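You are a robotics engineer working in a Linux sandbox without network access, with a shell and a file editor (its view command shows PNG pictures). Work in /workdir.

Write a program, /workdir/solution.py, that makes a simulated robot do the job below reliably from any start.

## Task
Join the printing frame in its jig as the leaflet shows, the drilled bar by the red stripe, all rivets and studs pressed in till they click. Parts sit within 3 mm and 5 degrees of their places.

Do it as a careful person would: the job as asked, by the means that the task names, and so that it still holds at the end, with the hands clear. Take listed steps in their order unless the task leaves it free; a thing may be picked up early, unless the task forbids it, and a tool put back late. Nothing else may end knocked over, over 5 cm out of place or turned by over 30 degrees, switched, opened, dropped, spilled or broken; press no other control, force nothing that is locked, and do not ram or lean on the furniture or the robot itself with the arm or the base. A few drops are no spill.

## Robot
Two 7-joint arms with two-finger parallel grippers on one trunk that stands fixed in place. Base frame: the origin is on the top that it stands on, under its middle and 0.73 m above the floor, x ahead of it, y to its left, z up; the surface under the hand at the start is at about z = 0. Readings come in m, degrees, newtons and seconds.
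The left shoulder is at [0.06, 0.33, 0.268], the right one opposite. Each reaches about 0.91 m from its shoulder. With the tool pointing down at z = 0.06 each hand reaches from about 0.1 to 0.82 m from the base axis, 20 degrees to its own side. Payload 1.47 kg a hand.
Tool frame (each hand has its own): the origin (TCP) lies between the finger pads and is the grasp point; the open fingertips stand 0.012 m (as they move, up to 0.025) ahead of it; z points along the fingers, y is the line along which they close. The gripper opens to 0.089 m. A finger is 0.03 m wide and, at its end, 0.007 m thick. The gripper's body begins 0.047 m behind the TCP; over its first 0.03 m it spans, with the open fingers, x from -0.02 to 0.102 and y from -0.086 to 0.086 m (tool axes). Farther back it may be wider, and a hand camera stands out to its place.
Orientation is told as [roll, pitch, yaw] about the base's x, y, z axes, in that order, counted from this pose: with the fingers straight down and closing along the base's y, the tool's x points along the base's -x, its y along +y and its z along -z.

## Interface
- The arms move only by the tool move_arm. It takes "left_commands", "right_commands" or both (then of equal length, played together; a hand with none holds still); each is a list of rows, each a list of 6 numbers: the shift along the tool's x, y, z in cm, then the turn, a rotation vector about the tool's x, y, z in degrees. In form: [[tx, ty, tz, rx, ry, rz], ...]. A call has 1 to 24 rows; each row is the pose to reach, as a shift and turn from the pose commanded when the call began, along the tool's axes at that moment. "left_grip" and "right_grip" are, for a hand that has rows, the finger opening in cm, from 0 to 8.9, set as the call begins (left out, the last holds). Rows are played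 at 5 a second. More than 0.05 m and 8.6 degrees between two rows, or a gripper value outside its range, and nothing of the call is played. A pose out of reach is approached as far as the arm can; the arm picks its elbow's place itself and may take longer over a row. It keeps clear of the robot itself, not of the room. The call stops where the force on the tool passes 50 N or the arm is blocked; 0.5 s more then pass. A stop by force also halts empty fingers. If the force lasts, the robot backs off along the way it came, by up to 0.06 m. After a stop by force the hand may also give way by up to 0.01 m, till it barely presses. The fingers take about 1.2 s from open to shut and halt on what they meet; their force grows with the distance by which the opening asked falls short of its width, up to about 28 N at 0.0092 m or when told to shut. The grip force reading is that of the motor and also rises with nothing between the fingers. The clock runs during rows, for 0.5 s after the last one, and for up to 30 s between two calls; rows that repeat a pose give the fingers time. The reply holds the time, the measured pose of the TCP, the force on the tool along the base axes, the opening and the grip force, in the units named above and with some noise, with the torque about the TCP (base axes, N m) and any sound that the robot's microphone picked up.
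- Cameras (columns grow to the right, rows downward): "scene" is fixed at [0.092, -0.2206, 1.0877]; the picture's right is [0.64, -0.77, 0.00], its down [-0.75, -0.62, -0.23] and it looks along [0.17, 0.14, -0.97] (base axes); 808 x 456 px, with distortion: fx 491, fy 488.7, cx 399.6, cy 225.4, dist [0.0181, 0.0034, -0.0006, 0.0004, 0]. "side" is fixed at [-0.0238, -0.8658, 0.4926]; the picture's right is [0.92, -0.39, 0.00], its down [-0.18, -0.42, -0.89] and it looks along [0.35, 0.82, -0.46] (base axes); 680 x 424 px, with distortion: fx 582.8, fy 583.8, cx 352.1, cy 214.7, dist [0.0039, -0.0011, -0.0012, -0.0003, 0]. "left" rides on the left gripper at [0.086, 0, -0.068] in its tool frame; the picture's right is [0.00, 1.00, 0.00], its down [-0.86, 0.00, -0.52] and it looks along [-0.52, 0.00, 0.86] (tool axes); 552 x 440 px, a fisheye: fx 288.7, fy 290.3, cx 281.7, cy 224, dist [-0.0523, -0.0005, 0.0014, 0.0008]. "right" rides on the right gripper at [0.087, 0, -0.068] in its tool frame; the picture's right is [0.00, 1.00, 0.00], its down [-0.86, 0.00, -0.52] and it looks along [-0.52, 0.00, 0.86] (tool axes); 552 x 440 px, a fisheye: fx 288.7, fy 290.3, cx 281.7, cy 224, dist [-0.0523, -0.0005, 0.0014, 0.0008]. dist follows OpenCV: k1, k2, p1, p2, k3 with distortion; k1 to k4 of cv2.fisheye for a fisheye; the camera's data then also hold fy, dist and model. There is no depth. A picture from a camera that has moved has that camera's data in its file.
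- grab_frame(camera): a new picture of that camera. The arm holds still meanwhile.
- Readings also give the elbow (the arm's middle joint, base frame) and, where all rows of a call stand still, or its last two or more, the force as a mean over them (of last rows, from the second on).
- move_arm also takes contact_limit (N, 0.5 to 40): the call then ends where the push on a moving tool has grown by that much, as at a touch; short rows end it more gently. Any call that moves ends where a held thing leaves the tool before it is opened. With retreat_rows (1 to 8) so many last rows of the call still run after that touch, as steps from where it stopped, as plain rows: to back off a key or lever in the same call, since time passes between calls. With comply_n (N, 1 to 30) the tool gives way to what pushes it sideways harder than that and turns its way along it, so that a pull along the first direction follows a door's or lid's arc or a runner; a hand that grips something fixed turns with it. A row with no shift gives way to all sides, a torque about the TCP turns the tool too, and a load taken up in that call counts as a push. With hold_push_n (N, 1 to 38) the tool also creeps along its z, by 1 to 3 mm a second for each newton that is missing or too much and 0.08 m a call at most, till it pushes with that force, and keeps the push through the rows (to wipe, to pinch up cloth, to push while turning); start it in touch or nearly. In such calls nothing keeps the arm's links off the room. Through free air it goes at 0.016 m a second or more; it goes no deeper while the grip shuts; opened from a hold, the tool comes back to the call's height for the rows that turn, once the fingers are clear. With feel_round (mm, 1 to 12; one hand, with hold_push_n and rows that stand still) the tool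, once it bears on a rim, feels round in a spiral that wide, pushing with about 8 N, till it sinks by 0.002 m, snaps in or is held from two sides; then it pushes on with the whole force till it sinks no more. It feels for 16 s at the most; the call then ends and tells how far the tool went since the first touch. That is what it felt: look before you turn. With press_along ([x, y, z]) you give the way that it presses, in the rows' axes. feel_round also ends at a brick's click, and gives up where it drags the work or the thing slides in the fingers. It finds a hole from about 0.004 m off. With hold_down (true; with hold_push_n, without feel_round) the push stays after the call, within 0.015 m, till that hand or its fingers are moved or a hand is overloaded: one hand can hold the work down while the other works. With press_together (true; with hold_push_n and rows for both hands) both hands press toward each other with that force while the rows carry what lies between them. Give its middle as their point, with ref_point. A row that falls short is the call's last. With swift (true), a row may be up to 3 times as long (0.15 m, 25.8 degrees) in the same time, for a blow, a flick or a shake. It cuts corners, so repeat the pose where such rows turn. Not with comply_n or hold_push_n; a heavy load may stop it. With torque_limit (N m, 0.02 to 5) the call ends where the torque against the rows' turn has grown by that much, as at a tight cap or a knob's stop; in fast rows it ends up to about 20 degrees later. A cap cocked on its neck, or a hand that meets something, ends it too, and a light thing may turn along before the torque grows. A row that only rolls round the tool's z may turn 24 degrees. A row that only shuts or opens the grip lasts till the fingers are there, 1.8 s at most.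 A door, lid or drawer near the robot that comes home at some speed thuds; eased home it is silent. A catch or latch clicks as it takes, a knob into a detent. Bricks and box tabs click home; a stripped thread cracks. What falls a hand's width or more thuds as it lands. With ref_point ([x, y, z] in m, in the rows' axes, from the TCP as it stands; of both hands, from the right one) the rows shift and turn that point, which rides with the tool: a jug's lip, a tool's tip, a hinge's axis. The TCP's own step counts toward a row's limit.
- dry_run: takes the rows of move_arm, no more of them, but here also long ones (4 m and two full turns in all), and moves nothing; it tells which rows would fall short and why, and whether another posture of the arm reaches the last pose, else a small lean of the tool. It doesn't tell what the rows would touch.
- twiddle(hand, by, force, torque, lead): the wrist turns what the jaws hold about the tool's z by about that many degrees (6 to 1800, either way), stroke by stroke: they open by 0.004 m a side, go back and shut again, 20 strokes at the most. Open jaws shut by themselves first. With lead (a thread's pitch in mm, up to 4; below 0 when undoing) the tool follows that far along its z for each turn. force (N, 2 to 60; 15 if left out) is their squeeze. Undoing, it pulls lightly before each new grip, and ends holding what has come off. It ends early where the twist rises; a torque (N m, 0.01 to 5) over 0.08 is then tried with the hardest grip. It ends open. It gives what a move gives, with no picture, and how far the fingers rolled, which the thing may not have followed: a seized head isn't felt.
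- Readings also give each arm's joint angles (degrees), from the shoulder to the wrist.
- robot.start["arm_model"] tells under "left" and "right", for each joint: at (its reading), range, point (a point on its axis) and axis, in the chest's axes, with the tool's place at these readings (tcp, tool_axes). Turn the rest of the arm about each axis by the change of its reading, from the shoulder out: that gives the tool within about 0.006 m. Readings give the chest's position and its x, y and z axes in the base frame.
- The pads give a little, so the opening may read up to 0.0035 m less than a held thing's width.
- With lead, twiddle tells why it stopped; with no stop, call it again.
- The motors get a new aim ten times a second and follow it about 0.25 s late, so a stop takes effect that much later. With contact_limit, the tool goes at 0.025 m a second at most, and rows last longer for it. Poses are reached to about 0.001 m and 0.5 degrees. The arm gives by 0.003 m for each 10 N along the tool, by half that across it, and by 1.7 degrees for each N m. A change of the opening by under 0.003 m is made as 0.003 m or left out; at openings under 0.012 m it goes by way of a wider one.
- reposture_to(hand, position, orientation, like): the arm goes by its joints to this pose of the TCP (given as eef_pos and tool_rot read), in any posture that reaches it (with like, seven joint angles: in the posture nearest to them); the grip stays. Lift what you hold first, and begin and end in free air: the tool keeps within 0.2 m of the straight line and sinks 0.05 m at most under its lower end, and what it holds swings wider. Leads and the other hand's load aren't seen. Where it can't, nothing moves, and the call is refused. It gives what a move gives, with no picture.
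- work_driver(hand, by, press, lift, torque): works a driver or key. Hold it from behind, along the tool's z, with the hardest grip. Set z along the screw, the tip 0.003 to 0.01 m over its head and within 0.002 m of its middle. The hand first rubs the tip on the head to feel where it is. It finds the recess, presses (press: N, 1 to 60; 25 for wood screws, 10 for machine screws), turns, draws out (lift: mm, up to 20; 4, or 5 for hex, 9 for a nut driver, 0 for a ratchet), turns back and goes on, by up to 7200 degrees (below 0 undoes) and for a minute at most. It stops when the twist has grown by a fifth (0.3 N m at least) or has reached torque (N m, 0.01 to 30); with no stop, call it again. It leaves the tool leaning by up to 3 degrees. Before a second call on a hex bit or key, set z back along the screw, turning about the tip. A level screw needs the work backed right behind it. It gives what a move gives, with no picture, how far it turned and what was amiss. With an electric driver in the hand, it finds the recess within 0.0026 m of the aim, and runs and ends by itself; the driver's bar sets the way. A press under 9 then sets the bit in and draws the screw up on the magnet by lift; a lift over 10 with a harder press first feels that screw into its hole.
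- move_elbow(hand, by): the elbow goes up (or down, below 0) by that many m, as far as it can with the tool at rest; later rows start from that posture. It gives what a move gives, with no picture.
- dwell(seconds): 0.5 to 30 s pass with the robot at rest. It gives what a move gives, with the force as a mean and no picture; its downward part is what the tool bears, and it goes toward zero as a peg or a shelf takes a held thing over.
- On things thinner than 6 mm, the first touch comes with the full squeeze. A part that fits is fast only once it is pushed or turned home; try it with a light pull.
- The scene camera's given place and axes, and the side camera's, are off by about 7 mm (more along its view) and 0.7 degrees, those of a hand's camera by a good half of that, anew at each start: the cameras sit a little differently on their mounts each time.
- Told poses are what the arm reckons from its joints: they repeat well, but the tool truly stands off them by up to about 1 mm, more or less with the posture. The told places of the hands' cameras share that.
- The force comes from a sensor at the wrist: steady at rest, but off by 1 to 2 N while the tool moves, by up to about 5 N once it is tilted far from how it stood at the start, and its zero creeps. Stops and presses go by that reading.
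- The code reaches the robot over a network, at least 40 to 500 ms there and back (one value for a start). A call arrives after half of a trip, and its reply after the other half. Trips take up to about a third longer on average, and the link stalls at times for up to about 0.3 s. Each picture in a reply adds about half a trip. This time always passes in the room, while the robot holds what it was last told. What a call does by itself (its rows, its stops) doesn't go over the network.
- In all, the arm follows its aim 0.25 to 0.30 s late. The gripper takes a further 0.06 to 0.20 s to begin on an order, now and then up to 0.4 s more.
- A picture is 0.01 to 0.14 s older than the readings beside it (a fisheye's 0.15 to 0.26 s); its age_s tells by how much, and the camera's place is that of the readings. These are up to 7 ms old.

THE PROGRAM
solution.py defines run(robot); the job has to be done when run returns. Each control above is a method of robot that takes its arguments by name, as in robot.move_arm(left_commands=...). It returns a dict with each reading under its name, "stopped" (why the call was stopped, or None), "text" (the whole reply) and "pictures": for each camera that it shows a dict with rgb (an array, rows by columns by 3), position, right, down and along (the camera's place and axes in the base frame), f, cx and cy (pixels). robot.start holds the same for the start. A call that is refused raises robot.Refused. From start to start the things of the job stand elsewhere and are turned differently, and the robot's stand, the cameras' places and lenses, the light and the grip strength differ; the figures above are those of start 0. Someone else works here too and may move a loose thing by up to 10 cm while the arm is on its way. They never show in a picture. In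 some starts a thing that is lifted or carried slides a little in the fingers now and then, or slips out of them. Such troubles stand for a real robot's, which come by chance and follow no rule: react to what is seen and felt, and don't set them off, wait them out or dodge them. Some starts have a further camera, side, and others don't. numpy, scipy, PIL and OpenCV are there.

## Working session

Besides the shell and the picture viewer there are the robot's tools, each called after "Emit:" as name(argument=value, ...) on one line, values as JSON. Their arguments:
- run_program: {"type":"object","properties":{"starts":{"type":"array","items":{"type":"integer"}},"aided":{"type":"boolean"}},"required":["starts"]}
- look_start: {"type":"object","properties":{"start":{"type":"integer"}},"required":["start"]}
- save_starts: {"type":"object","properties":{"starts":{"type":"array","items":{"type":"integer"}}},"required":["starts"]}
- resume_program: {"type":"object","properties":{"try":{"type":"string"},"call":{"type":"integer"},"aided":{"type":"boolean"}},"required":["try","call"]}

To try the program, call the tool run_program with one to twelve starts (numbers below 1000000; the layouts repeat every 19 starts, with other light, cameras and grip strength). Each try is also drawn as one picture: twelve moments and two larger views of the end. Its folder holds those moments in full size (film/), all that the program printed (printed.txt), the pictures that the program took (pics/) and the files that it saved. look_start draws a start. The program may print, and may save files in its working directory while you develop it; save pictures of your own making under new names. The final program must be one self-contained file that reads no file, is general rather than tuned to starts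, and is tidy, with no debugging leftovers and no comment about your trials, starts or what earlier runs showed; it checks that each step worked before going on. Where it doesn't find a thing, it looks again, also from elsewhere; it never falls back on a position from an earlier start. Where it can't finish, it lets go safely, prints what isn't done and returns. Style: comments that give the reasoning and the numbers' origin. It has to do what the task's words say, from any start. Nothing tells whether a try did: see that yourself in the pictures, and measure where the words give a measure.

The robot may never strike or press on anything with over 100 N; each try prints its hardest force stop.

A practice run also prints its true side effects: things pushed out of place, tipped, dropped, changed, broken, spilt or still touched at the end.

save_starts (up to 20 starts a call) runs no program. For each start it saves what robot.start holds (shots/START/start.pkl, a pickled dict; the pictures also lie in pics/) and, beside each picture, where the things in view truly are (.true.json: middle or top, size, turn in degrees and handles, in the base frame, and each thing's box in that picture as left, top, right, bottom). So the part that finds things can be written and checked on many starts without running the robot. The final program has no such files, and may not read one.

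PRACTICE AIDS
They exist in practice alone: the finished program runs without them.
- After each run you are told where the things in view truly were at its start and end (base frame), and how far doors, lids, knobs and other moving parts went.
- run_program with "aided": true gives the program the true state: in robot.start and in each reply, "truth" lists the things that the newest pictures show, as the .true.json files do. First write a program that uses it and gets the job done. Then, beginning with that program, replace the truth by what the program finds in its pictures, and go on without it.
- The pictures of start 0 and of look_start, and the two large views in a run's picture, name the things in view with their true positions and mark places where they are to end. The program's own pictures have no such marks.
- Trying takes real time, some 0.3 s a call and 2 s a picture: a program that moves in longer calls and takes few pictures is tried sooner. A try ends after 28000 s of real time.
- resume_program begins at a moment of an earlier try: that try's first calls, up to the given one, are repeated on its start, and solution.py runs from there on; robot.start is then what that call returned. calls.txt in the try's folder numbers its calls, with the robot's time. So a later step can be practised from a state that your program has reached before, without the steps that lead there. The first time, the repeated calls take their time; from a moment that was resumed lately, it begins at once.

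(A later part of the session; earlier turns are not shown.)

```bash
cd /workdir && sed -n 420,540p src/g_job.py; cat src/z_run.py; cat dev/rec.py dev/mk.sh dev/base.py dev/t15.py
```

```text
                            for cost, grip in bar_grips(bar))
            if best:
                break
        else:
            raise Trouble("there is no way to slide the %s" % name)
        T, postures = best
        arm.set_opening(0.04)
        arm.travel(postures[0])
        T = self.sight_jig(arm.look()) @ inv(scene.jig.T) @ T
        way = scene.jig.T[:3, 1] * np.sign(outward * STEPS[name][1][1, 3])
        if arm.feel(T, 3 * MM, 4):
            raise Trouble("the fingers met something beside the %s" % name)
        # The finger starts 7 mm from the bar; 2 mm more make sure of the touch.
        arm.feel(shifted(T, (9 * MM + abs(outward)) * way), 0.6 * MM)
        note('shoved', (arm.T[:3, 3] - T[:3, 3]) @ way / MM)
        arm.move(shifted(arm.aim, -6 * MM * way))
        arm.move(shifted(arm.aim, 0.07 * Z))
        scene.built[name] = bar.at(shifted(bar.T, (abs(outward) - 1 * MM) * way))
        view = arm.look()
        self.sight_built(view, self.sight_jig(view), name, FLAT * 0.3)

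    def set_bar(self, arm, name, way, postures):
        scene, short = self.scene, arm.load.kind == "short bar"
        local = STEPS[name][1] @ way
        outward, along = unit(local[:3, 3] * [1, 1, 0]), local[:3, 0]
        arm.travel(postures[0])
        jig = self.sight_jig(self.sight_load(arm))
        # A short bar has the long ones' square shoulders on its inner side, and the stops' lead-in
        # on the outer. If it lands on something all the same, the next try is a little to the side.
        for out, aside in ((1, 0), (1.7, 1), (1.7, -1), (0, 0)):
            aim = shifted(local, (out * (1 if short else 0.3) * outward + aside * along) * MM)
            arm.ease(shifted(jig @ aim @ inv(arm.load.T), 0.032 * Z))
            jig = self.sight_jig(self.sight_load(arm))
            T = jig @ aim @ inv(arm.load.T)
            if hand_room(T, hand_shape(0.038), scene.things()) < 0 or T[2, 2] > -0.8:
                raise Trouble("the %s has slid too far in the fingers" % name)
            arm.ease(shifted(T, 0.027 * Z))
            arm.feel(shifted(T, -3.5 * MM * Z), limit=5)
            note('down', tw(inv(jig @ local) @ arm.T @ arm.load.T))
            if arm.T[2, 3] < T[2, 3] + 2.5 * MM:
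                break
            arm.ease(shifted(arm.aim, 0.015 * Z))
        else:
            raise Trouble("the %s doesn't go down into its place" % name)
        # Long bars are slid out against their stops, which leaves the short ones 1.9 mm of play.
        slide = 0.2 * MM if short else 3 * MM
        arm.feel(jig @ shifted(local, slide * outward + 0.5 * MM * Z) @ inv(arm.load.T), 0.4 * MM)
        note('slid', tw(inv(jig @ local) @ arm.T @ arm.load.T))
        scene.built[name] = arm.let_go(0.038).at(scene.jig.T @ shifted(local, min(slide, 1.3 * MM) * outward))
        arm.ease(shifted(T, 0.025 * Z))
        arm.move(shifted(T, 0.07 * Z))
        view = arm.look()
        share = self.sight_built(view, self.sight_jig(view), name, FLAT * 0.3)
        if share < 0.55 or apart(scene.built[name].T, scene.jig.T @ local)[0] > 4 * MM:
            del scene.built[name]
            raise Trouble("the %s doesn't lie in its place" % name, T[:3, 3])

    def set_pin(self, arm, name, way, postures):
        scene, (width, length) = self.scene, pin_size(arm.load)
        depth = length - way[2, 3]
        arm.travel(postures[0])
        arm.ease(shifted(scene.place(name) @ way @ inv(arm.load.T), (depth + 12 * MM) * Z))
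        hole = self.sight_hole(self.sight_load(arm), name)
        T = hole @ way @ inv(arm.load.T)
        # The tapered tip finds the hole from 2 mm off. The camera can hardly tell how the pin leans
        # between the pads, so further tries go mostly along them.
        sideways = T[:3, 1] * MM
        along = np.cross(Z, sideways)
        for x, y in ((0, 0), (2.4, 0), (-2.4, 0), (0, 2), (0, -2), (4.8, 0), (-4.8, 0), (7.2, 0), (-7.2, 0)):
            U = shifted(T, x * along + y * sideways)
            arm.ease(shifted(U, (depth + 4 * MM) * Z))
            arm.feel(U, 0.8 * MM)
            sunk = depth - (arm.T[2, 3] - U[2, 3])
            note('tip', (x, y), 'sunk %.1f of %.1f' % (sunk / MM, depth / MM))
            if sunk > min(6 * MM, depth - 1 * MM):
                break
            arm.ease(shifted(U, (depth + 4 * MM) * Z))
        else:
            self.closed_up = False
            raise Trouble("the %s doesn't find its hole" % name)
        scene.built[name] = arm.let_go(width + 10 * MM).at(scene.place(name))
        arm.ease(shifted(U, 0.02 * Z))
        arm.move(shifted(U, 0.05 * Z))
        view = arm.look()
        if self.sight_built(view, self.sight_jig(view), name, PIN_IN_HOLE) < 0.2:
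            del scene.built[name]
            raise Trouble("the %s doesn't stand in its hole" % name, T[:3, 3])

    def press_pin(self, name):
        """Presses a pin home with the tips of the shut fingers."""
        scene, pin = self.scene, self.scene.built[name]
        height = (pin.solids[0].corners[:, 2].max() + fingertip(0)) * Z
        for arm in (self.busiest(), self.busiest().other):
            self.use(arm)
            poses = [looking_down(scene.place(name)[:3, 3] + height, yaw) for yaw in range(0, 360, 30)]
            best = cheapest((0, T, lambda T=T: arm.plan_reach(T, 0, scene.things(but=pin), 0.06)) for T in poses)
            if best:
                break
        else:
            raise Trouble("there is no way to press the %s" % name)
        T, postures = best
        arm.set_opening(0)
        arm.travel(postures[0])
        T = pose(self.sight_hole(arm.look(), name)[:3, 3] + height, T[:3, :3])
        arm.ease(shifted(T, 0.022 * Z))
        if not arm.feel(shifted(T, -3 * MM * Z)):
            del scene.built[name]
            raise Trouble("the %s isn't in its hole" % name, T[:3, 3])
        note('touch', np.round((arm.T[:3, 3] - T[:3, 3]) / MM, 1))
        # A pin stands 1.6 mm proud till it clicks in, which takes up to about 35 N.
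        for force in (20, 38, 38):
            arm.line(arm.aim, rest=8, hold_push_n=force)
            clicked, proud = re.search(r"heard:.*(snap|click)", arm.reply["text"]), arm.T[2, 3] - T[2, 3]
            note('pressed', force, bool(clicked), np.round((arm.T[:3, 3] - T[:3, 3]) / MM, 1), arm.force)
            if clicked:
                break
        arm.move(shifted(arm.aim, 0.07 * Z))
        if not clicked and proud > 0.7 * MM:
            raise Trouble("the %s doesn't click in" % name)
        scene.built[name] = pin.at(scene.place(name))


def run(robot):
    job = Job(robot)
    try:
        job.work()
    finally:
        job.finish()
        print("Not done: " + ", ".join(job.undone()) if job.undone() else "The frame is joined.")


import pickle as _pk, time as _tm
class Recorder:
    """Development only: logs calls and keeps the pictures."""
    def __init__(s, robot, quiet=False):
        s.r=robot; s.start=robot.start; s.Refused=robot.Refused; s.log=[]; s.n=0; s.last=robot.start; s.t0=_tm.time(); s.lines=[]; s.quiet=quiet
    def say(s,*a):
        s.lines.append(' '.join(str(x) for x in a))
        if not s.quiet: print(*a)
    def __getattr__(s, name):
        def f(**kw):
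            try: r=getattr(s.r,name)(**kw)
            except s.Refused as e:
                s.say('  [refused %s: %s]'%(name,e)); raise
            s.n+=1
            if name=='grab_frame':
                c=kw['camera']; p=dict(r['pictures'][c]); p['rgb']=cv2.imencode('.png',p['rgb'])[1]
                s.log.append(dict(n=s.n,cam=c,pic=p,truth=r.get('truth'),read={k:v for k,v in s.last.items() if k not in('pictures','text','truth','arm_model')}))
                s.say('  [%d picture %d %s]'%(s.n,len(s.log)-1,c))
            elif 'left_eef_pos' in r:
                s.last=r; h=kw.get('hand') or ('left' if 'left_commands' in kw else 'right')
                extra=[l.replace('the force on the tool changed by as much as was asked; the commanded pose now lies on the row\'s line, as far along as the tool got','touch') for l in r['text'].split('\n') if not re.match(r'(t:|left_|right_|chest|left joints|right joints)',l)]
                opt={k:(np.round(v,2).tolist()) for k,v in kw.items() if k not in('hand','position','orientation','left_commands','right_commands','like')}
                dq=' dq=%.0f'%np.abs(np.array(kw['like'])-r[h+'_joint angles']).max() if 'like' in kw else ''
                s.say('  [%d %s %s t=%.0f/%.0f p=%s r=%s F=%s w=%.1f/%.0f q=%s%s %s %s]'%(s.n,name[:4],h[0],r['t'],_tm.time()-s.t0,np.round(np.array(r[h+'_eef_pos'])*1000,1).tolist(),r[h+'_tool_rot'],r[h+'_ft_force'],r[h+'_width']*1000,r[h+'_finger_force'],np.round(r[h+'_joint angles']).astype(int).tolist(),dq,opt or '',' | '.join(extra)))
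            return r
        return f
    def save(s):
        _pk.dump(dict(start=s.start,log=s.log),open('log.pkl','wb')); open('trace.txt','w').write('\n'.join(s.lines)+'\n')


def tw(T): return np.r_[T[:3,3]*1000,Rotation.from_matrix(T[:3,:3]).as_rotvec(degrees=True)].round(1).tolist()
def note(*a): REC.say('  #',*a); print('#',REC.n,*a)
_SH={**BARS,**PINS,'jig':JIG,'board':RIVET_BOARD,'leaflet':LEAFLET}
def checkpoint(job,tag):
    pk=lambda t: None if t is None else (t.kind,t.T) if t is not BACK_OF_TABLE else 'back'
    sc=job.scene
    st=dict(jig=pk(sc.jig),board=pk(sc.board),leaflet=pk(sc.leaflet),loose=[pk(t) for t in sc.loose],built={k:pk(t) for k,t in sc.built.items()},
        arms={a.name:dict(mount=a.camera.mount,grey=a.camera.grey,aim=a.aim,load=pk(a.load),told_mount=a.told_mount,tries=a.tries) for a in job.arms},
        job=dict(done=job.done,attempts=job.attempts-collections.Counter([tag]),leads=job.leads,bearings={k:[] for k in job.bearings},in_doubt=job.in_doubt,closed_up=job.closed_up),n=REC.n)
    _pk.dump(st,open('ck_%d.pkl'%REC.n,'wb')); note('=====',tag,job.attempts[tag],'t=%.0f'%REC.last['t'])
def restore(job,st):
    up=lambda t: None if t is None else BACK_OF_TABLE if t=='back' else Thing(t[0],_SH[t[0]],t[1])
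    sc=job.scene; sc.jig,sc.board,sc.leaflet=up(st['jig']),up(st['board']),up(st['leaflet']); sc.loose=[up(t) for t in st['loose']]; sc.built={k:up(t) for k,t in st['built'].items()}
    for a in job.arms:
        d=st['arms'][a.name]; a.camera.mount,a.camera.grey,a.aim,a.load,a.told_mount,a.tries=d['mount'],d['grey'],d['aim'],up(d['load']),d['told_mount'],d.get('tries',0)
    vars(job).update(st.get('job',{})); REC.n=st.get('n',0)
_run=run
def run(robot):
    global REC
    REC=Recorder(robot,True)
    try: go(REC)
    finally: REC.save()
go=_run
_line=Arm.line
def line(self,T,*a,**k):
    r=_line(self,T,*a,**k); REC.lines[-1]+=' err=%s'%np.r_[(self.T[:3,3]-self.aim[:3,3])*1000,Rotation.from_matrix(self.T[:3,:3]@self.aim[:3,:3].T).as_rotvec(degrees=True)].round(1).tolist(); return r
Arm.line=line
# usage: mk.sh [extra dev file] [checkpoint path]
cd /workdir; cat src/[a-z]*.py dev/rec.py > solution.py
if [ -n "$2" ]; then python - "$2" >> solution.py <<'PY'
import sys,base64
print("import base64\nCK=_pk.loads(base64.b64decode(%r))"%base64.b64encode(open(sys.argv[1],'rb').read()).decode())
print("_init=Job.__init__\ndef _new(s,r): _init(s,r); restore(s,CK)\nJob.__init__=_new")
PY
fi
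if [ -n "$1" ] && [ "$1" != "-" ]; then cat dev/$1.py >> solution.py; fi
python -m pyflakes solution.py 2>/dev/null | grep -v "imported but"; python -c "import ast;ast.parse(open('solution.py').read())"
import sys,pickle,glob,json,os,time
_s=''.join(open(f).read() for f in sorted(glob.glob('/workdir/src/[a-y]*.py'))); open('/workdir/v/all_src.py','w').write(_s); exec(compile(_s,'/workdir/v/all_src.py','exec'))
np.set_printoptions(precision=4,suppress=True,linewidth=170)
def draw(view,things,k=2,crop=None,meas=True):
    im=np.clip(view.colour[:,:,::-1]*150,0,255).astype(np.uint8); im=cv2.resize(im,None,fx=k,fy=k,interpolation=cv2.INTER_CUBIC)
    for t in things:
        o=Outline(view,t,[u for u in things if u is not t]).measure(3)
        for p,h in zip(o.pixel,o.hits()):
            cv2.circle(im,tuple(np.round(((p+0.5)*k-0.5)*16).astype(int)),16,(0,255,0) if h>0.4 else (255,0,255),-1,cv2.LINE_AA,4)
    cs,_=cv2.findContours(cv2.resize(view.clear(),None,fx=k,fy=k).astype(np.uint8),cv2.RETR_LIST,cv2.CHAIN_APPROX_NONE); cv2.drawContours(im,cs,-1,(255,128,0),1)
    if crop is not None:
        P,s=crop; c=(view.project(np.array(P))+0.5)*k; im=cv2.getRectSubPix(im,(s,s),(float(c[0]),float(c[1])))
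    return im
def mosaic(ims,n,name='/workdir/v/a.png'):
    ims=list(ims)
    while len(ims)%n: ims.append(ims[0]*0)
    cv2.imwrite(name,np.vstack([np.hstack(ims[i:i+n]) for i in range(0,len(ims),n)]))
def dimfit(groups,fn,par,free,reaches=(8,6,4,3,3,3),cams=True):
    """groups: list of (thing, freedom, views, others); fits poses, camera mounts and shape parameters"""
    cl=list({id(v.camera):v.camera for g in groups for v in g[2]}.values()) if cams else []
    n=len(free)+6*len(groups)+6*len(cl)
    for reach in reaches:
        base=fn(**par); D=[[ (b.corners-a.corners)/0.01 for a,b in zip(base,fn(**{**par,k:par[k]+0.01}))] for k in free]
        H=np.zeros((n,n)); g=np.zeros(n); E=[]
        for gi,(t,fr,views,oth) in enumerate(groups):
            t.solids=base
            for v in views:
                o=Outline(v,t,oth).measure(reach)
                if not len(o.local): continue
                e,rate,w=o.errors(); J=np.zeros((len(e),n)); rl=rate@t.T[:3,:3]
                for si,s in enumerate(base):
                    m=o.solid==si
                    if not m.any(): continue
                    i0,i1=s.edges[o.edge[m],0],s.edges[o.edge[m],1]
                    f=(np.linalg.norm(o.local[m]-s.corners[i0],axis=1)/np.linalg.norm(s.corners[i1]-s.corners[i0],axis=1))[:,None]
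                    for k in range(len(free)): J[m,k]=((D[k][si][i0]*(1-f)+D[k][si][i1]*f)*rl[m]).sum(1)
                a=len(free)+6*gi; J[:,a:a+6]=np.hstack([rl,np.cross(o.local,rl)])*np.array(fr)
                if cams:
                    a=len(free)+6*len(groups)+6*[id(c) for c in cl].index(id(v.camera)); rc=rate@v.T[:3,:3]
                    J[:,a:a+6]=-np.hstack([rc,np.cross(apply(inv(v.T),w),rc)])
                W=o.weights(e,reach); H+=(J.T*W)@J; g+=(J.T*W)@e; E+=list(o.hits())
        H+=np.diag(np.r_[[0.3]*len(free),([4e4]*3+[100]*3)*(len(groups)+len(cl))]); x=np.linalg.solve(H,g)
        for k,name in enumerate(free): par[name]+=x[k]
        for gi,G in enumerate(groups): a=len(free)+6*gi; G[0].T=G[0].T@nudge(x[a:a+6])
        for ci,c in enumerate(cl): a=len(free)+6*len(groups)+6*ci; c.mount=c.mount@nudge(x[a:a+6])
    for G in groups: G[0].solids=fn(**par)
    print('hits %.2f'%np.mean(E),{k:round(float(v),2) for k,v in par.items()})
    return par
def tw(T): return np.r_[T[:3,3]*1000,Rotation.from_matrix(T[:3,:3]).as_rotvec(degrees=True)].round(2)
def load(run):
    D=pickle.load(open(glob.glob(f'/workdir/runs/{run}*/log.pkl')[0],'rb')); st=D['start']
    C={h:Camera(st['pictures'][h]['rgb']) for h in ('left','right')}; V=[]
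    def tool(r,h): return pose(r[h+'_eef_pos'],Rotation.from_euler('xyz',r[h+'_tool_rot'],degrees=True).as_matrix()@DOWN)
    M={h:inv(tool(st,h))@View(C[h],st['pictures'][h],None,0).told for h in C}
    for l in D['log']:
        h=l['cam']; p=dict(l['pic']); p['rgb']=cv2.imdecode(p['rgb'],1)
        if h not in C: V.append(p); continue
        v=View(C[h],p,None,l['read'][h+'_width']); v.tool=v.told@inv(M[h]); v.hand=h; v.truth=l['truth']; v.read=l['read']; v.n=l['n']; V.append(v)
    return st,C,V
def loadcal(n,run='007'):
    st,C,V=load(f'{run}_start{n}'); M,JT=pickle.load(open('/workdir/v/mounts.pkl','rb'))[n]
    for h in C: C[h].mount=M[h]
    return st,[v for v in V if v.hand=='left'],[v for v in V if v.hand=='right'],JT
SH={**BARS,**PINS,'jig':JIG,'board':RIVET_BOARD,'leaflet':LEAFLET}
def loadrun(run,ck=None):
    """views with calibrated cameras and the things of a checkpoint"""
    d=glob.glob(f'/workdir/runs/{run}*')[0]; st,C,V=load(run)
    cks=sorted(glob.glob(d+'/ck_*.pkl'),key=lambda f:int(f.split('_')[-1][:-4]))
    K=pickle.load(open(cks[-1] if ck is None else f'{d}/ck_{ck}.pkl' if isinstance(ck,int) else ck,'rb'))
    for h in C: C[h].mount=K['arms'][h]['mount']
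    up=lambda t: None if t is None else BACK_OF_TABLE if t=='back' else Thing(t[0],SH[t[0]],t[1])
    sc=Scene(); sc.jig,sc.board,sc.leaflet=up(K['jig']),up(K['board']),up(K['leaflet']); sc.loose=[up(t) for t in K['loose']]; sc.built={k:up(t) for k,t in K['built'].items()}
    return st,V,sc
def note(*a): print(*a)
class Fake:
    class Refused(Exception): pass
    def __init__(s,n): s.start=pickle.load(open(f'/workdir/shots/{n}/start.pkl','rb'))
def fakejob(n):
    job=Job(Fake(n)); sc=job.scene
    tr=json.load(open(glob.glob(f'/workdir/shots/{n}/**/*scene.true.json',recursive=True)[0]))['things']
    for f in glob.glob(f'/workdir/shots/{n}/**/*.true.json',recursive=True):
        tr+=[t for t in json.load(open(f))['things'] if not any(t['centre']==u['centre'] for u in tr)]
    job.truth=tr
    for t in tr:
        T=upright(*t['centre'][:2],0,t['yaw'])
        if 'jig' in t['name']: sc.jig=Thing('jig',JIG,T)
        if 'leaflet' in t['name']: sc.leaflet=Thing('leaflet',LEAFLET,T@pose((0,-0.096,0)))
        if 'rivet board' in t['name']: sc.board=Thing('board',RIVET_BOARD,T)
    for a in (job.left,job.right):
        T=looking_down((0.33,0.44*a.side,0.26),120*a.side); q=a.linkage.postures(T); a.q=q[a.strain(q).argmin()]; a.T=a.aim=T
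    return job
exec(open('/workdir/dev/base.py').read())
D=pickle.load(open('/workdir/v/pins.pkl','rb'))
for n,L in D.items():
    job=fakejob(n); sc=job.scene; arm=job.right
    for PT,BT,JT,LT,st in L:
        sc.jig=Thing('jig',JIG,JT); sc.board=Thing('board',RIVET_BOARD,BT); sc.leaflet=Thing('leaflet',LEAFLET,LT)
        for name in list(STEPS)[:4]: sc.built[name]=Thing(STEPS[name][0],BARS[STEPS[name][0]],sc.place(name))
        pin=Thing('rivet',PINS['rivet'],PT); sc.loose=[pin]+[Thing(k,PINS[k],T) for k,T in st]; oth=sc.things(but=pin)
        print('==',n,tw(PT)[:3],(-PT[:3,2]).round(2))
        for ins in (True,False):
            t0=time.time(); G=[(c,g,pin) for c,g in pin_grips(pin,oth,ins)]; t1=time.time()
            best=job.plan_take(arm,G,'second rivet' if ins else None)
            if not best: print('  ',ins,len(G),'none'); continue
            (g,_),ch=best; c=[c for c,h,_ in G if h is g][0]
            print('  ',ins,len(G),'cost %.1f'%c,'head',(apply(g.load.T,HEAD_MIDDLE*Z)*1000).round(1),'shank',(-g.load.T[:3,2]).round(2),'tool',g.T[:3,2].round(2),'x',g.T[2,0].round(2),'open %.1f'%(g.opening*1000),'room %.1f'%(1000*hand_room(g.T,hand_shape(g.opening),oth)),'free %.1f'%(1000*free_shank(-g.load.T[:3,2],apply(g.load.T,HEAD_MIDDLE*Z),*pin_size(pin))),ch[1].round(),'%.1fs %.1fs'%(t1-t0,time.time()-t1))
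```

```bash
cd /workdir && cat src/d_vision.py
```

```text
# ---------------------------------------------------------------------------
# Pictures
# ---------------------------------------------------------------------------

def step(value, low, high):
    return np.clip((value - low) / (high - low), 0, 1)


def likeness(colour, material):
    """0 to 1: how much a colour looks like the material. The table's grey is (1, 1, 1)."""
    r, g, b = np.moveaxis(colour, -1, 0)
    light = (r + g + b) / 3
    green, blue = (g + 0.01) / (r + 0.01), (b + 0.01) / (r + 0.01)
    if material == "yellow":
        return step(blue, 0.62, 0.36) * step(green, 0.66, 0.76)
    if material == "red":
        return step(green, 0.68, 0.46)
    if material == "plate":
        return step(blue, 1.06, 1.17)
    if material == "black":
        # Dark and colourless; in deep shade it takes on the tint of what is near.
        grey = np.maximum(step(blue, 0.74, 0.95), 0.6 * step(light, 0.16, 0.08))
        return step(light, 0.72, 0.45) * grey * (1 - step(blue, 1.12, 1.22) * step(light, 0.3, 0.5))
    if material == "hole":
        return step(light, 0.62, 0.32)
    timber = step(blue, 0.9, 0.76) * step(green, 0.5, 0.62)
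    return timber * step(light, 0.3, 0.95) * step(blue, 0.3, 0.42) if material == "wood" else timber


def table_grey(rgb):
    """The table's colour in a wide picture, where it is the commonest nearly grey one."""
    pixels = rgb.reshape(-1, 3)[::5].astype(float)
    light = pixels.mean(1)
    tint = pixels / np.maximum(light, 1)[:, None]
    lit = (light > 90) & (light < 200)
    grey = np.median(tint[lit & (np.abs(tint - 1).max(1) < 0.16)], axis=0)
    for _ in range(4):
        alike = lit & (np.abs(tint - grey).max(1) < 0.04)
        grey = np.median(tint[alike], axis=0)
    return grey * np.median(light[alike])


class Camera:
    """What is learnt about a hand's camera: its colour cast and how it really sits on its mount."""

    def __init__(self, rgb):
        self.grey = table_grey(rgb).astype(np.float32)
        self.mount = np.eye(4)


class View:
    """A picture of a hand's fisheye camera, with the tool's pose and opening at that time."""

    def __init__(self, camera, picture, tool, opening):
        self.camera, self.tool, self.opening = camera, tool, opening
        axes = np.column_stack([picture["right"], picture["down"], picture["along"]])
        self.told = pose(picture["position"], Rotation.from_matrix(axes).as_matrix())
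        self.slip = np.eye(4)  # the arm's own error in this posture, where it has been found
        self.focal = np.array([picture["f"], picture["fy"]])
        self.centre = np.array([picture["cx"], picture["cy"]])
        self.lens = np.r_[picture["dist"][::-1], 1]
        rgb = np.asarray(picture["rgb"], np.float32)
        self.colour = cv2.GaussianBlur(rgb, (0, 0), 0.8) / camera.grey
        self.held = []  # what the fingers held
        self.maps, self.masked_for = {}, None

    @property
    def T(self):
        return self.told @ self.camera.mount @ self.slip

    def project(self, points):
        local = apply(inv(self.T), points)
        radius = np.hypot(local[..., 0], local[..., 1]) + 1e-12
        off_axis = np.arctan2(radius, local[..., 2])
        scale = off_axis * np.polyval(self.lens, off_axis ** 2) / radius
        return self.centre + self.focal * local[..., :2] * scale[..., None]

    def rays(self, pixels):
        flat = (np.asarray(pixels, float) - self.centre) / self.focal
        radius = np.linalg.norm(flat, axis=-1) + 1e-12
        off_axis = radius
        for _ in range(6):
            off_axis = radius / np.polyval(self.lens, np.minimum(off_axis, 1.5) ** 2)
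        local = np.concatenate([flat * (np.sin(off_axis) / radius)[..., None], np.cos(off_axis)[..., None]], -1)
        return local @ self.T[:3, :3].T

    def sample(self, image, pixels):
        """The image at these pixels, interpolated."""
        count = pixels[..., 0].size
        grid = np.zeros((count // 1024 + 1, 1024, 2), np.float32)
        grid.reshape(-1, 2)[:count] = pixels.reshape(-1, 2)
        values = cv2.remap(image, grid, None, cv2.INTER_LINEAR)
        return values.reshape((-1,) + image.shape[2:])[:count].reshape(pixels.shape[:-1] + image.shape[2:])

    def map(self, material):
        if material not in self.maps:
            self.maps[material] = likeness(self.colour, material).astype(np.float32)
        return self.maps[material]

    def clear(self):
        """1 where the picture shows the room, 0 on the gripper and outside the lens's circle."""
        if self.masked_for is not self.camera.mount:
            self.masked_for = self.camera.mount
            height, width = self.colour.shape[:2]
            pixels = np.mgrid[:width:2, :height:2].T + 0.5
            gripper = Thing("gripper", gripper_shape(self.opening, with_camera=False), self.tool)
            free = np.isinf(self.cast(pixels.reshape(-1, 2), [gripper])[0]).reshape(pixels.shape[:2])
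            free &= np.linalg.norm(pixels - self.centre, axis=2) < 280
            mask = cv2.resize(free.astype(np.uint8), (width, height), interpolation=cv2.INTER_NEAREST)
            mask[[0, -1]] = mask[:, [0, -1]] = 0
            self.maps["clear"] = cv2.erode(mask, np.ones((5, 5), np.uint8)).astype(np.float32)
        return self.maps["clear"]

    def sees(self, points):
        return self.sample(self.clear(), self.project(points)) > 0.5

    def cast(self, pixels, things):
        """Distance and material of what the models put at each pixel."""
        rays = self.rays(pixels)
        depth, material = np.full(len(rays), np.inf), np.full(len(rays), "", object)
        for thing in things:
            origin, local = apply(inv(thing.T), self.T[:3, 3]), rays @ thing.T[:3, :3]
            for solid in thing.solids:
                t = solid.entry(origin, local)
                material[t < depth] = solid.material
                depth = np.minimum(depth, t)
        return depth, material


# ---------------------------------------------------------------------------
# Fitting shapes to pictures by their edges
# ---------------------------------------------------------------------------

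class Outline:
    """Points on the edges of a thing that a view should show, and where it does show them."""

    SPACING = 3.0  # pixels

    def __init__(self, view, thing, others=(), masked=True):
        self.view, self.thing = view, thing
        eye = apply(inv(thing.T), view.T[:3, 3])
        parts = [self.points_of(k, solid, eye) for k, solid in enumerate(thing.solids)]
        self.local, along, inward, self.crease, self.lit, self.solid, self.edge = map(np.concatenate, zip(*parts))
        world = apply(thing.T, self.local)
        self.pixel = view.project(world)
        tangent = unit(view.project(apply(thing.T, self.local + 1e-4 * along)) - self.pixel + 1e-12)
        self.normal = tangent[:, ::-1] * [1, -1]
        inner = view.project(apply(thing.T, self.local + 1e-4 * inward)) - self.pixel
        self.normal *= np.where((inner * self.normal).sum(1) > 0, -1, 1)[:, None]
        self.material = np.array([solid.material for solid in thing.solids], object)[self.solid]
        seam = np.zeros(len(world), bool)
        for k, solid in enumerate(thing.solids):
            seam |= (self.solid != k) & (self.material == solid.material) & (solid.gap(self.local) < 0.05 * MM)
        self.keep(~seam & (view.sees(world) | (not masked)))
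        # An edge counts where nothing hides it and another material lies beyond it.
        things = [thing, *others, *view.held]
        distance = np.linalg.norm(apply(thing.T, self.local) - view.T[:3, 3], axis=1)
        front, _ = view.cast(self.pixel, things)
        _, inside = view.cast(self.pixel - 1.5 * self.normal, things)
        behind, outside = view.cast(self.pixel + 1.5 * self.normal, things)
        open_beyond = (outside != self.material) & (behind > distance - 4 * MM)
        # The dim sides of wood can't be told from a wooden board behind them.
        lost = (self.material == "wood") & ~self.lit & (view.sample(view.map("timber"), self.pixel + 4 * self.normal) > 0.5)
        self.keep((front > distance - 1.5 * MM) & (inside == self.material) & (self.crease | open_beyond) & ~lost)

    def points_of(self, number, solid, eye):
        facing = solid.planes[:, :3] @ eye + solid.planes[:, 3] > 0
        first, second = facing[solid.edges[:, 2]], facing[solid.edges[:, 3]]
        # Wood has too little contrast in its outline alone. Its upper faces are lit best, so the
        # sharp edges between those and the sides show as well.
        normals = solid.planes[solid.edges[:, 2:], :3]
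        rise = normals @ self.thing.T[2, :3]
        lit = ((rise > 0.75) & np.column_stack([first, second])).any(1) & (solid.material == "wood")
        crease = first & second & lit
        chosen = np.flatnonzero((first != second) | crease)
        a, b = solid.corners[solid.edges[chosen, 0]], solid.corners[solid.edges[chosen, 1]]
        length = np.linalg.norm(np.subtract(*self.view.project(apply(self.thing.T, [a, b]))), axis=1)
        count = np.clip(np.round(length / self.SPACING), 1, 60).astype(int)
        index = np.repeat(np.arange(len(chosen)), count)
        share = (np.arange(len(index)) - np.repeat(np.cumsum(count) - count, count) + 0.5) / count[index]
        local = a[index] + share[:, None] * (b - a)[index]
        edge = chosen[index]
        lower_face = normals[edge, rise[edge].argmin(1)]
        inward = np.where(crease[edge, None], -lower_face, unit(solid.middle - local))
        return local, unit(b - a)[index], inward, crease[edge], lit[edge], np.full(len(edge), number), edge

    def keep(self, mask):
        for name in ("local", "crease", "lit", "solid", "edge", "pixel", "normal", "material"):
            setattr(self, name, getattr(self, name)[mask])

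    def measure(self, reach):
        """Searches `reach` pixels to both sides for the real edges: their offset and how sure it is."""
        steps = np.arange(-reach - 3, reach + 3.1, 0.5)
        tangent = self.normal[:, ::-1] * [1, -1]
        line = self.pixel[:, None] + steps[:, None] * self.normal[:, None]
        colour = np.mean([self.view.sample(self.view.colour, line + side * tangent[:, None])
                          for side in (-1, 0, 1)], axis=0)
        change = colour[:, 4:-8] - colour[:, 8:-4]  # inside minus outside, a pixel to each side
        slope = np.linalg.norm(change, axis=2)
        inside, outside = colour[:, 2:-10], colour[:, 10:-2]
        dimming = change.mean(2) / (colour[:, 6:-6].mean(2) + 0.15)
        strength = np.zeros_like(slope)
        for material in set(self.material):
            rows = self.material == material
            name = "timber" if material == "wood" else material
            strength[rows] = np.maximum(likeness(inside[rows], name) - likeness(outside[rows], name), 0)
        strength *= step(slope / (colour[:, 6:-6].mean(2) + 0.15), 0.03, 0.25)
        # Lit wood also ends where it gets darker, and black where it gets lighter.
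        shaded = self.lit[:, None] * step(dimming, 0.02, 0.25) * likeness(inside, "timber")
        lighter = (self.material == "black")[:, None] * step(-dimming, 0.1, 0.5) * likeness(inside, "black")
        strength = np.max([strength, shaded, lighter], axis=0)
        # The edge lies where the colour changes fastest; of several, the nearer is likelier.
        peak = (slope[:, 1:-1] >= slope[:, :-2]) & (slope[:, 1:-1] > slope[:, 2:])
        places = steps[7:-7]
        best = (peak * np.sqrt(strength[:, 1:-1]) * np.exp(-(places / reach) ** 2)).argmax(1)
        rows = np.arange(len(best))
        before, here, after = (slope[rows, best + k] for k in range(3))
        self.offset = places[best] + np.clip(0.25 * (before - after) / (before - 2 * here + after - 1e-9), -0.25, 0.25)
        self.sure = peak[rows, best] * step(strength[rows, best + 1], 0.02, 0.4)
        self.found = self.pixel + self.offset[:, None] * self.normal
        return self

    def errors(self):
        """Offsets of the found edges as things stand now, and their change as a point moves."""
        world = apply(self.thing.T, self.local)
        pixel = self.view.project(world)
        rate = np.column_stack([((self.view.project(world + 1e-5 * axis) - pixel) * self.normal).sum(1) / 1e-5
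                                for axis in (X, Y, Z)])
        return ((self.found - pixel) * self.normal).sum(1), rate, world

    def weights(self, error, reach):
        return self.sure / (1 + (error / max(0.6, 0.25 * reach)) ** 2) ** 2

    def hits(self):
        return self.sure * np.exp(-(self.offset / 1.3) ** 2)


# How far a thing may be off along and about x, y and z (m, rad) when its fit begins.
HELD = 1e-6
FLAT = np.array([0.01, 0.01, HELD, HELD, HELD, 0.1])  # it can only have slid on what it lies on
FREE = np.array([0.01, 0.01, 0.01, 0.3, 0.3, 0.3])


def fit(thing, views, spread=FREE, reaches=(6, 4, 3, 3), others=(), axes=np.eye(3)):
    """The thing, moved along and about these axes till its edges match those in the views."""
    thing, total = thing.at(thing.T), np.zeros(6)
    for reach in reaches:
        outlines = [Outline(view, thing, others).measure(reach) for view in views]
        for _ in range(3):
            H, g = np.diag(1 / spread ** 2), -total / spread ** 2
            for outline in outlines:
                error, rate, world = outline.errors()
                J = np.hstack([rate @ axes, np.cross(world - thing.position, rate) @ axes])
                weighted = J.T * outline.weights(error, reach)
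                H, g = H + weighted @ J, g + weighted @ error
            change = np.linalg.solve(H, g)
            total += change
            frame = pose(thing.position, axes)
            thing.T = frame @ nudge(change) @ inv(frame) @ thing.T
    return thing


def support(thing, views, others=(), where=None):
    """The share of the thing's visible edge points at which the views do show an edge."""
    hits = []
    for view in views:
        outline = Outline(view, thing, others).measure(3)
        hits.append(outline.hits() if where is None else outline.hits()[where(outline)])
    hits = np.concatenate(hits)
    return hits.sum() / (len(hits) + 10)


def best_fit(guesses, views, spread, reaches, others, axes=np.eye(3), enough=0.7):
    """The best supported of the fits that begin at these guesses, and its support."""
    best, most = None, -1
    for guess in guesses:
        thing = fit(guess, views, spread, reaches, others, axes)
        share = support(thing, views, others)
        if share > most + 0.03:
            best, most = thing, share
        if most > enough:
            break
    return best, most


def calibrate(camera, views, jig):
    """Finds how the camera sits on the hand, and the jig's pose, from pictures of the jig.

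    The fingers, which are in every picture, tell where the camera is; the jig, seen from several
    sides, tells how it is turned. Each picture may be off by the arm's own error.
    """
    spread = np.r_[[3 * MM] * 2, 5 * MM, [0.006] * 3, 10 * FLAT, np.tile([0.5 * MM] * 3 + [0.002] * 3, len(views))]
    total = np.zeros(len(spread))
    for reach in (16, 12, 8, 6, 4, 3, 3):
        outlines = []
        for k, view in enumerate(views):
            fingers = Thing("fingers", finger_shape(view.opening), view.tool)
            tips = Outline(view, fingers, masked=False)
            tips.keep(tips.local[:, 2] > fingertip(view.opening) - 22 * MM)
            outlines += [(k, tips.measure(reach)), (k, Outline(view, jig).measure(reach))]
        for _ in range(3):
            H, g = np.diag(1 / spread ** 2), -total / spread ** 2
            for k, outline in outlines:
                view, on_jig = outline.view, outline.thing is jig
                slip, view.slip = view.slip, view.slip if on_jig else np.eye(4)
                error, rate, world = outline.errors()
                turned_rate = rate @ view.T[:3, :3]
                J = np.zeros((len(error), len(spread)))
                J[:, :6] = -np.hstack([turned_rate, np.cross(apply(inv(view.T), world), turned_rate)])
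                view.slip = slip
                if on_jig:
                    rate = rate @ jig.T[:3, :3]
                    J[:, 6:12] = np.hstack([rate, np.cross(outline.local, rate)])
                    J[:, 12 + 6 * k:18 + 6 * k] = J[:, :6]
                weighted = J.T * outline.weights(error, reach)
                H, g = H + weighted @ J, g + weighted @ error
            change = np.linalg.solve(H, g)
            total += change
            camera.mount = camera.mount @ nudge(change[:6])
            jig.T = jig.T @ nudge(change[6:12])
            for k, view in enumerate(views):
                view.slip = view.slip @ nudge(change[12 + 6 * k:18 + 6 * k])
```

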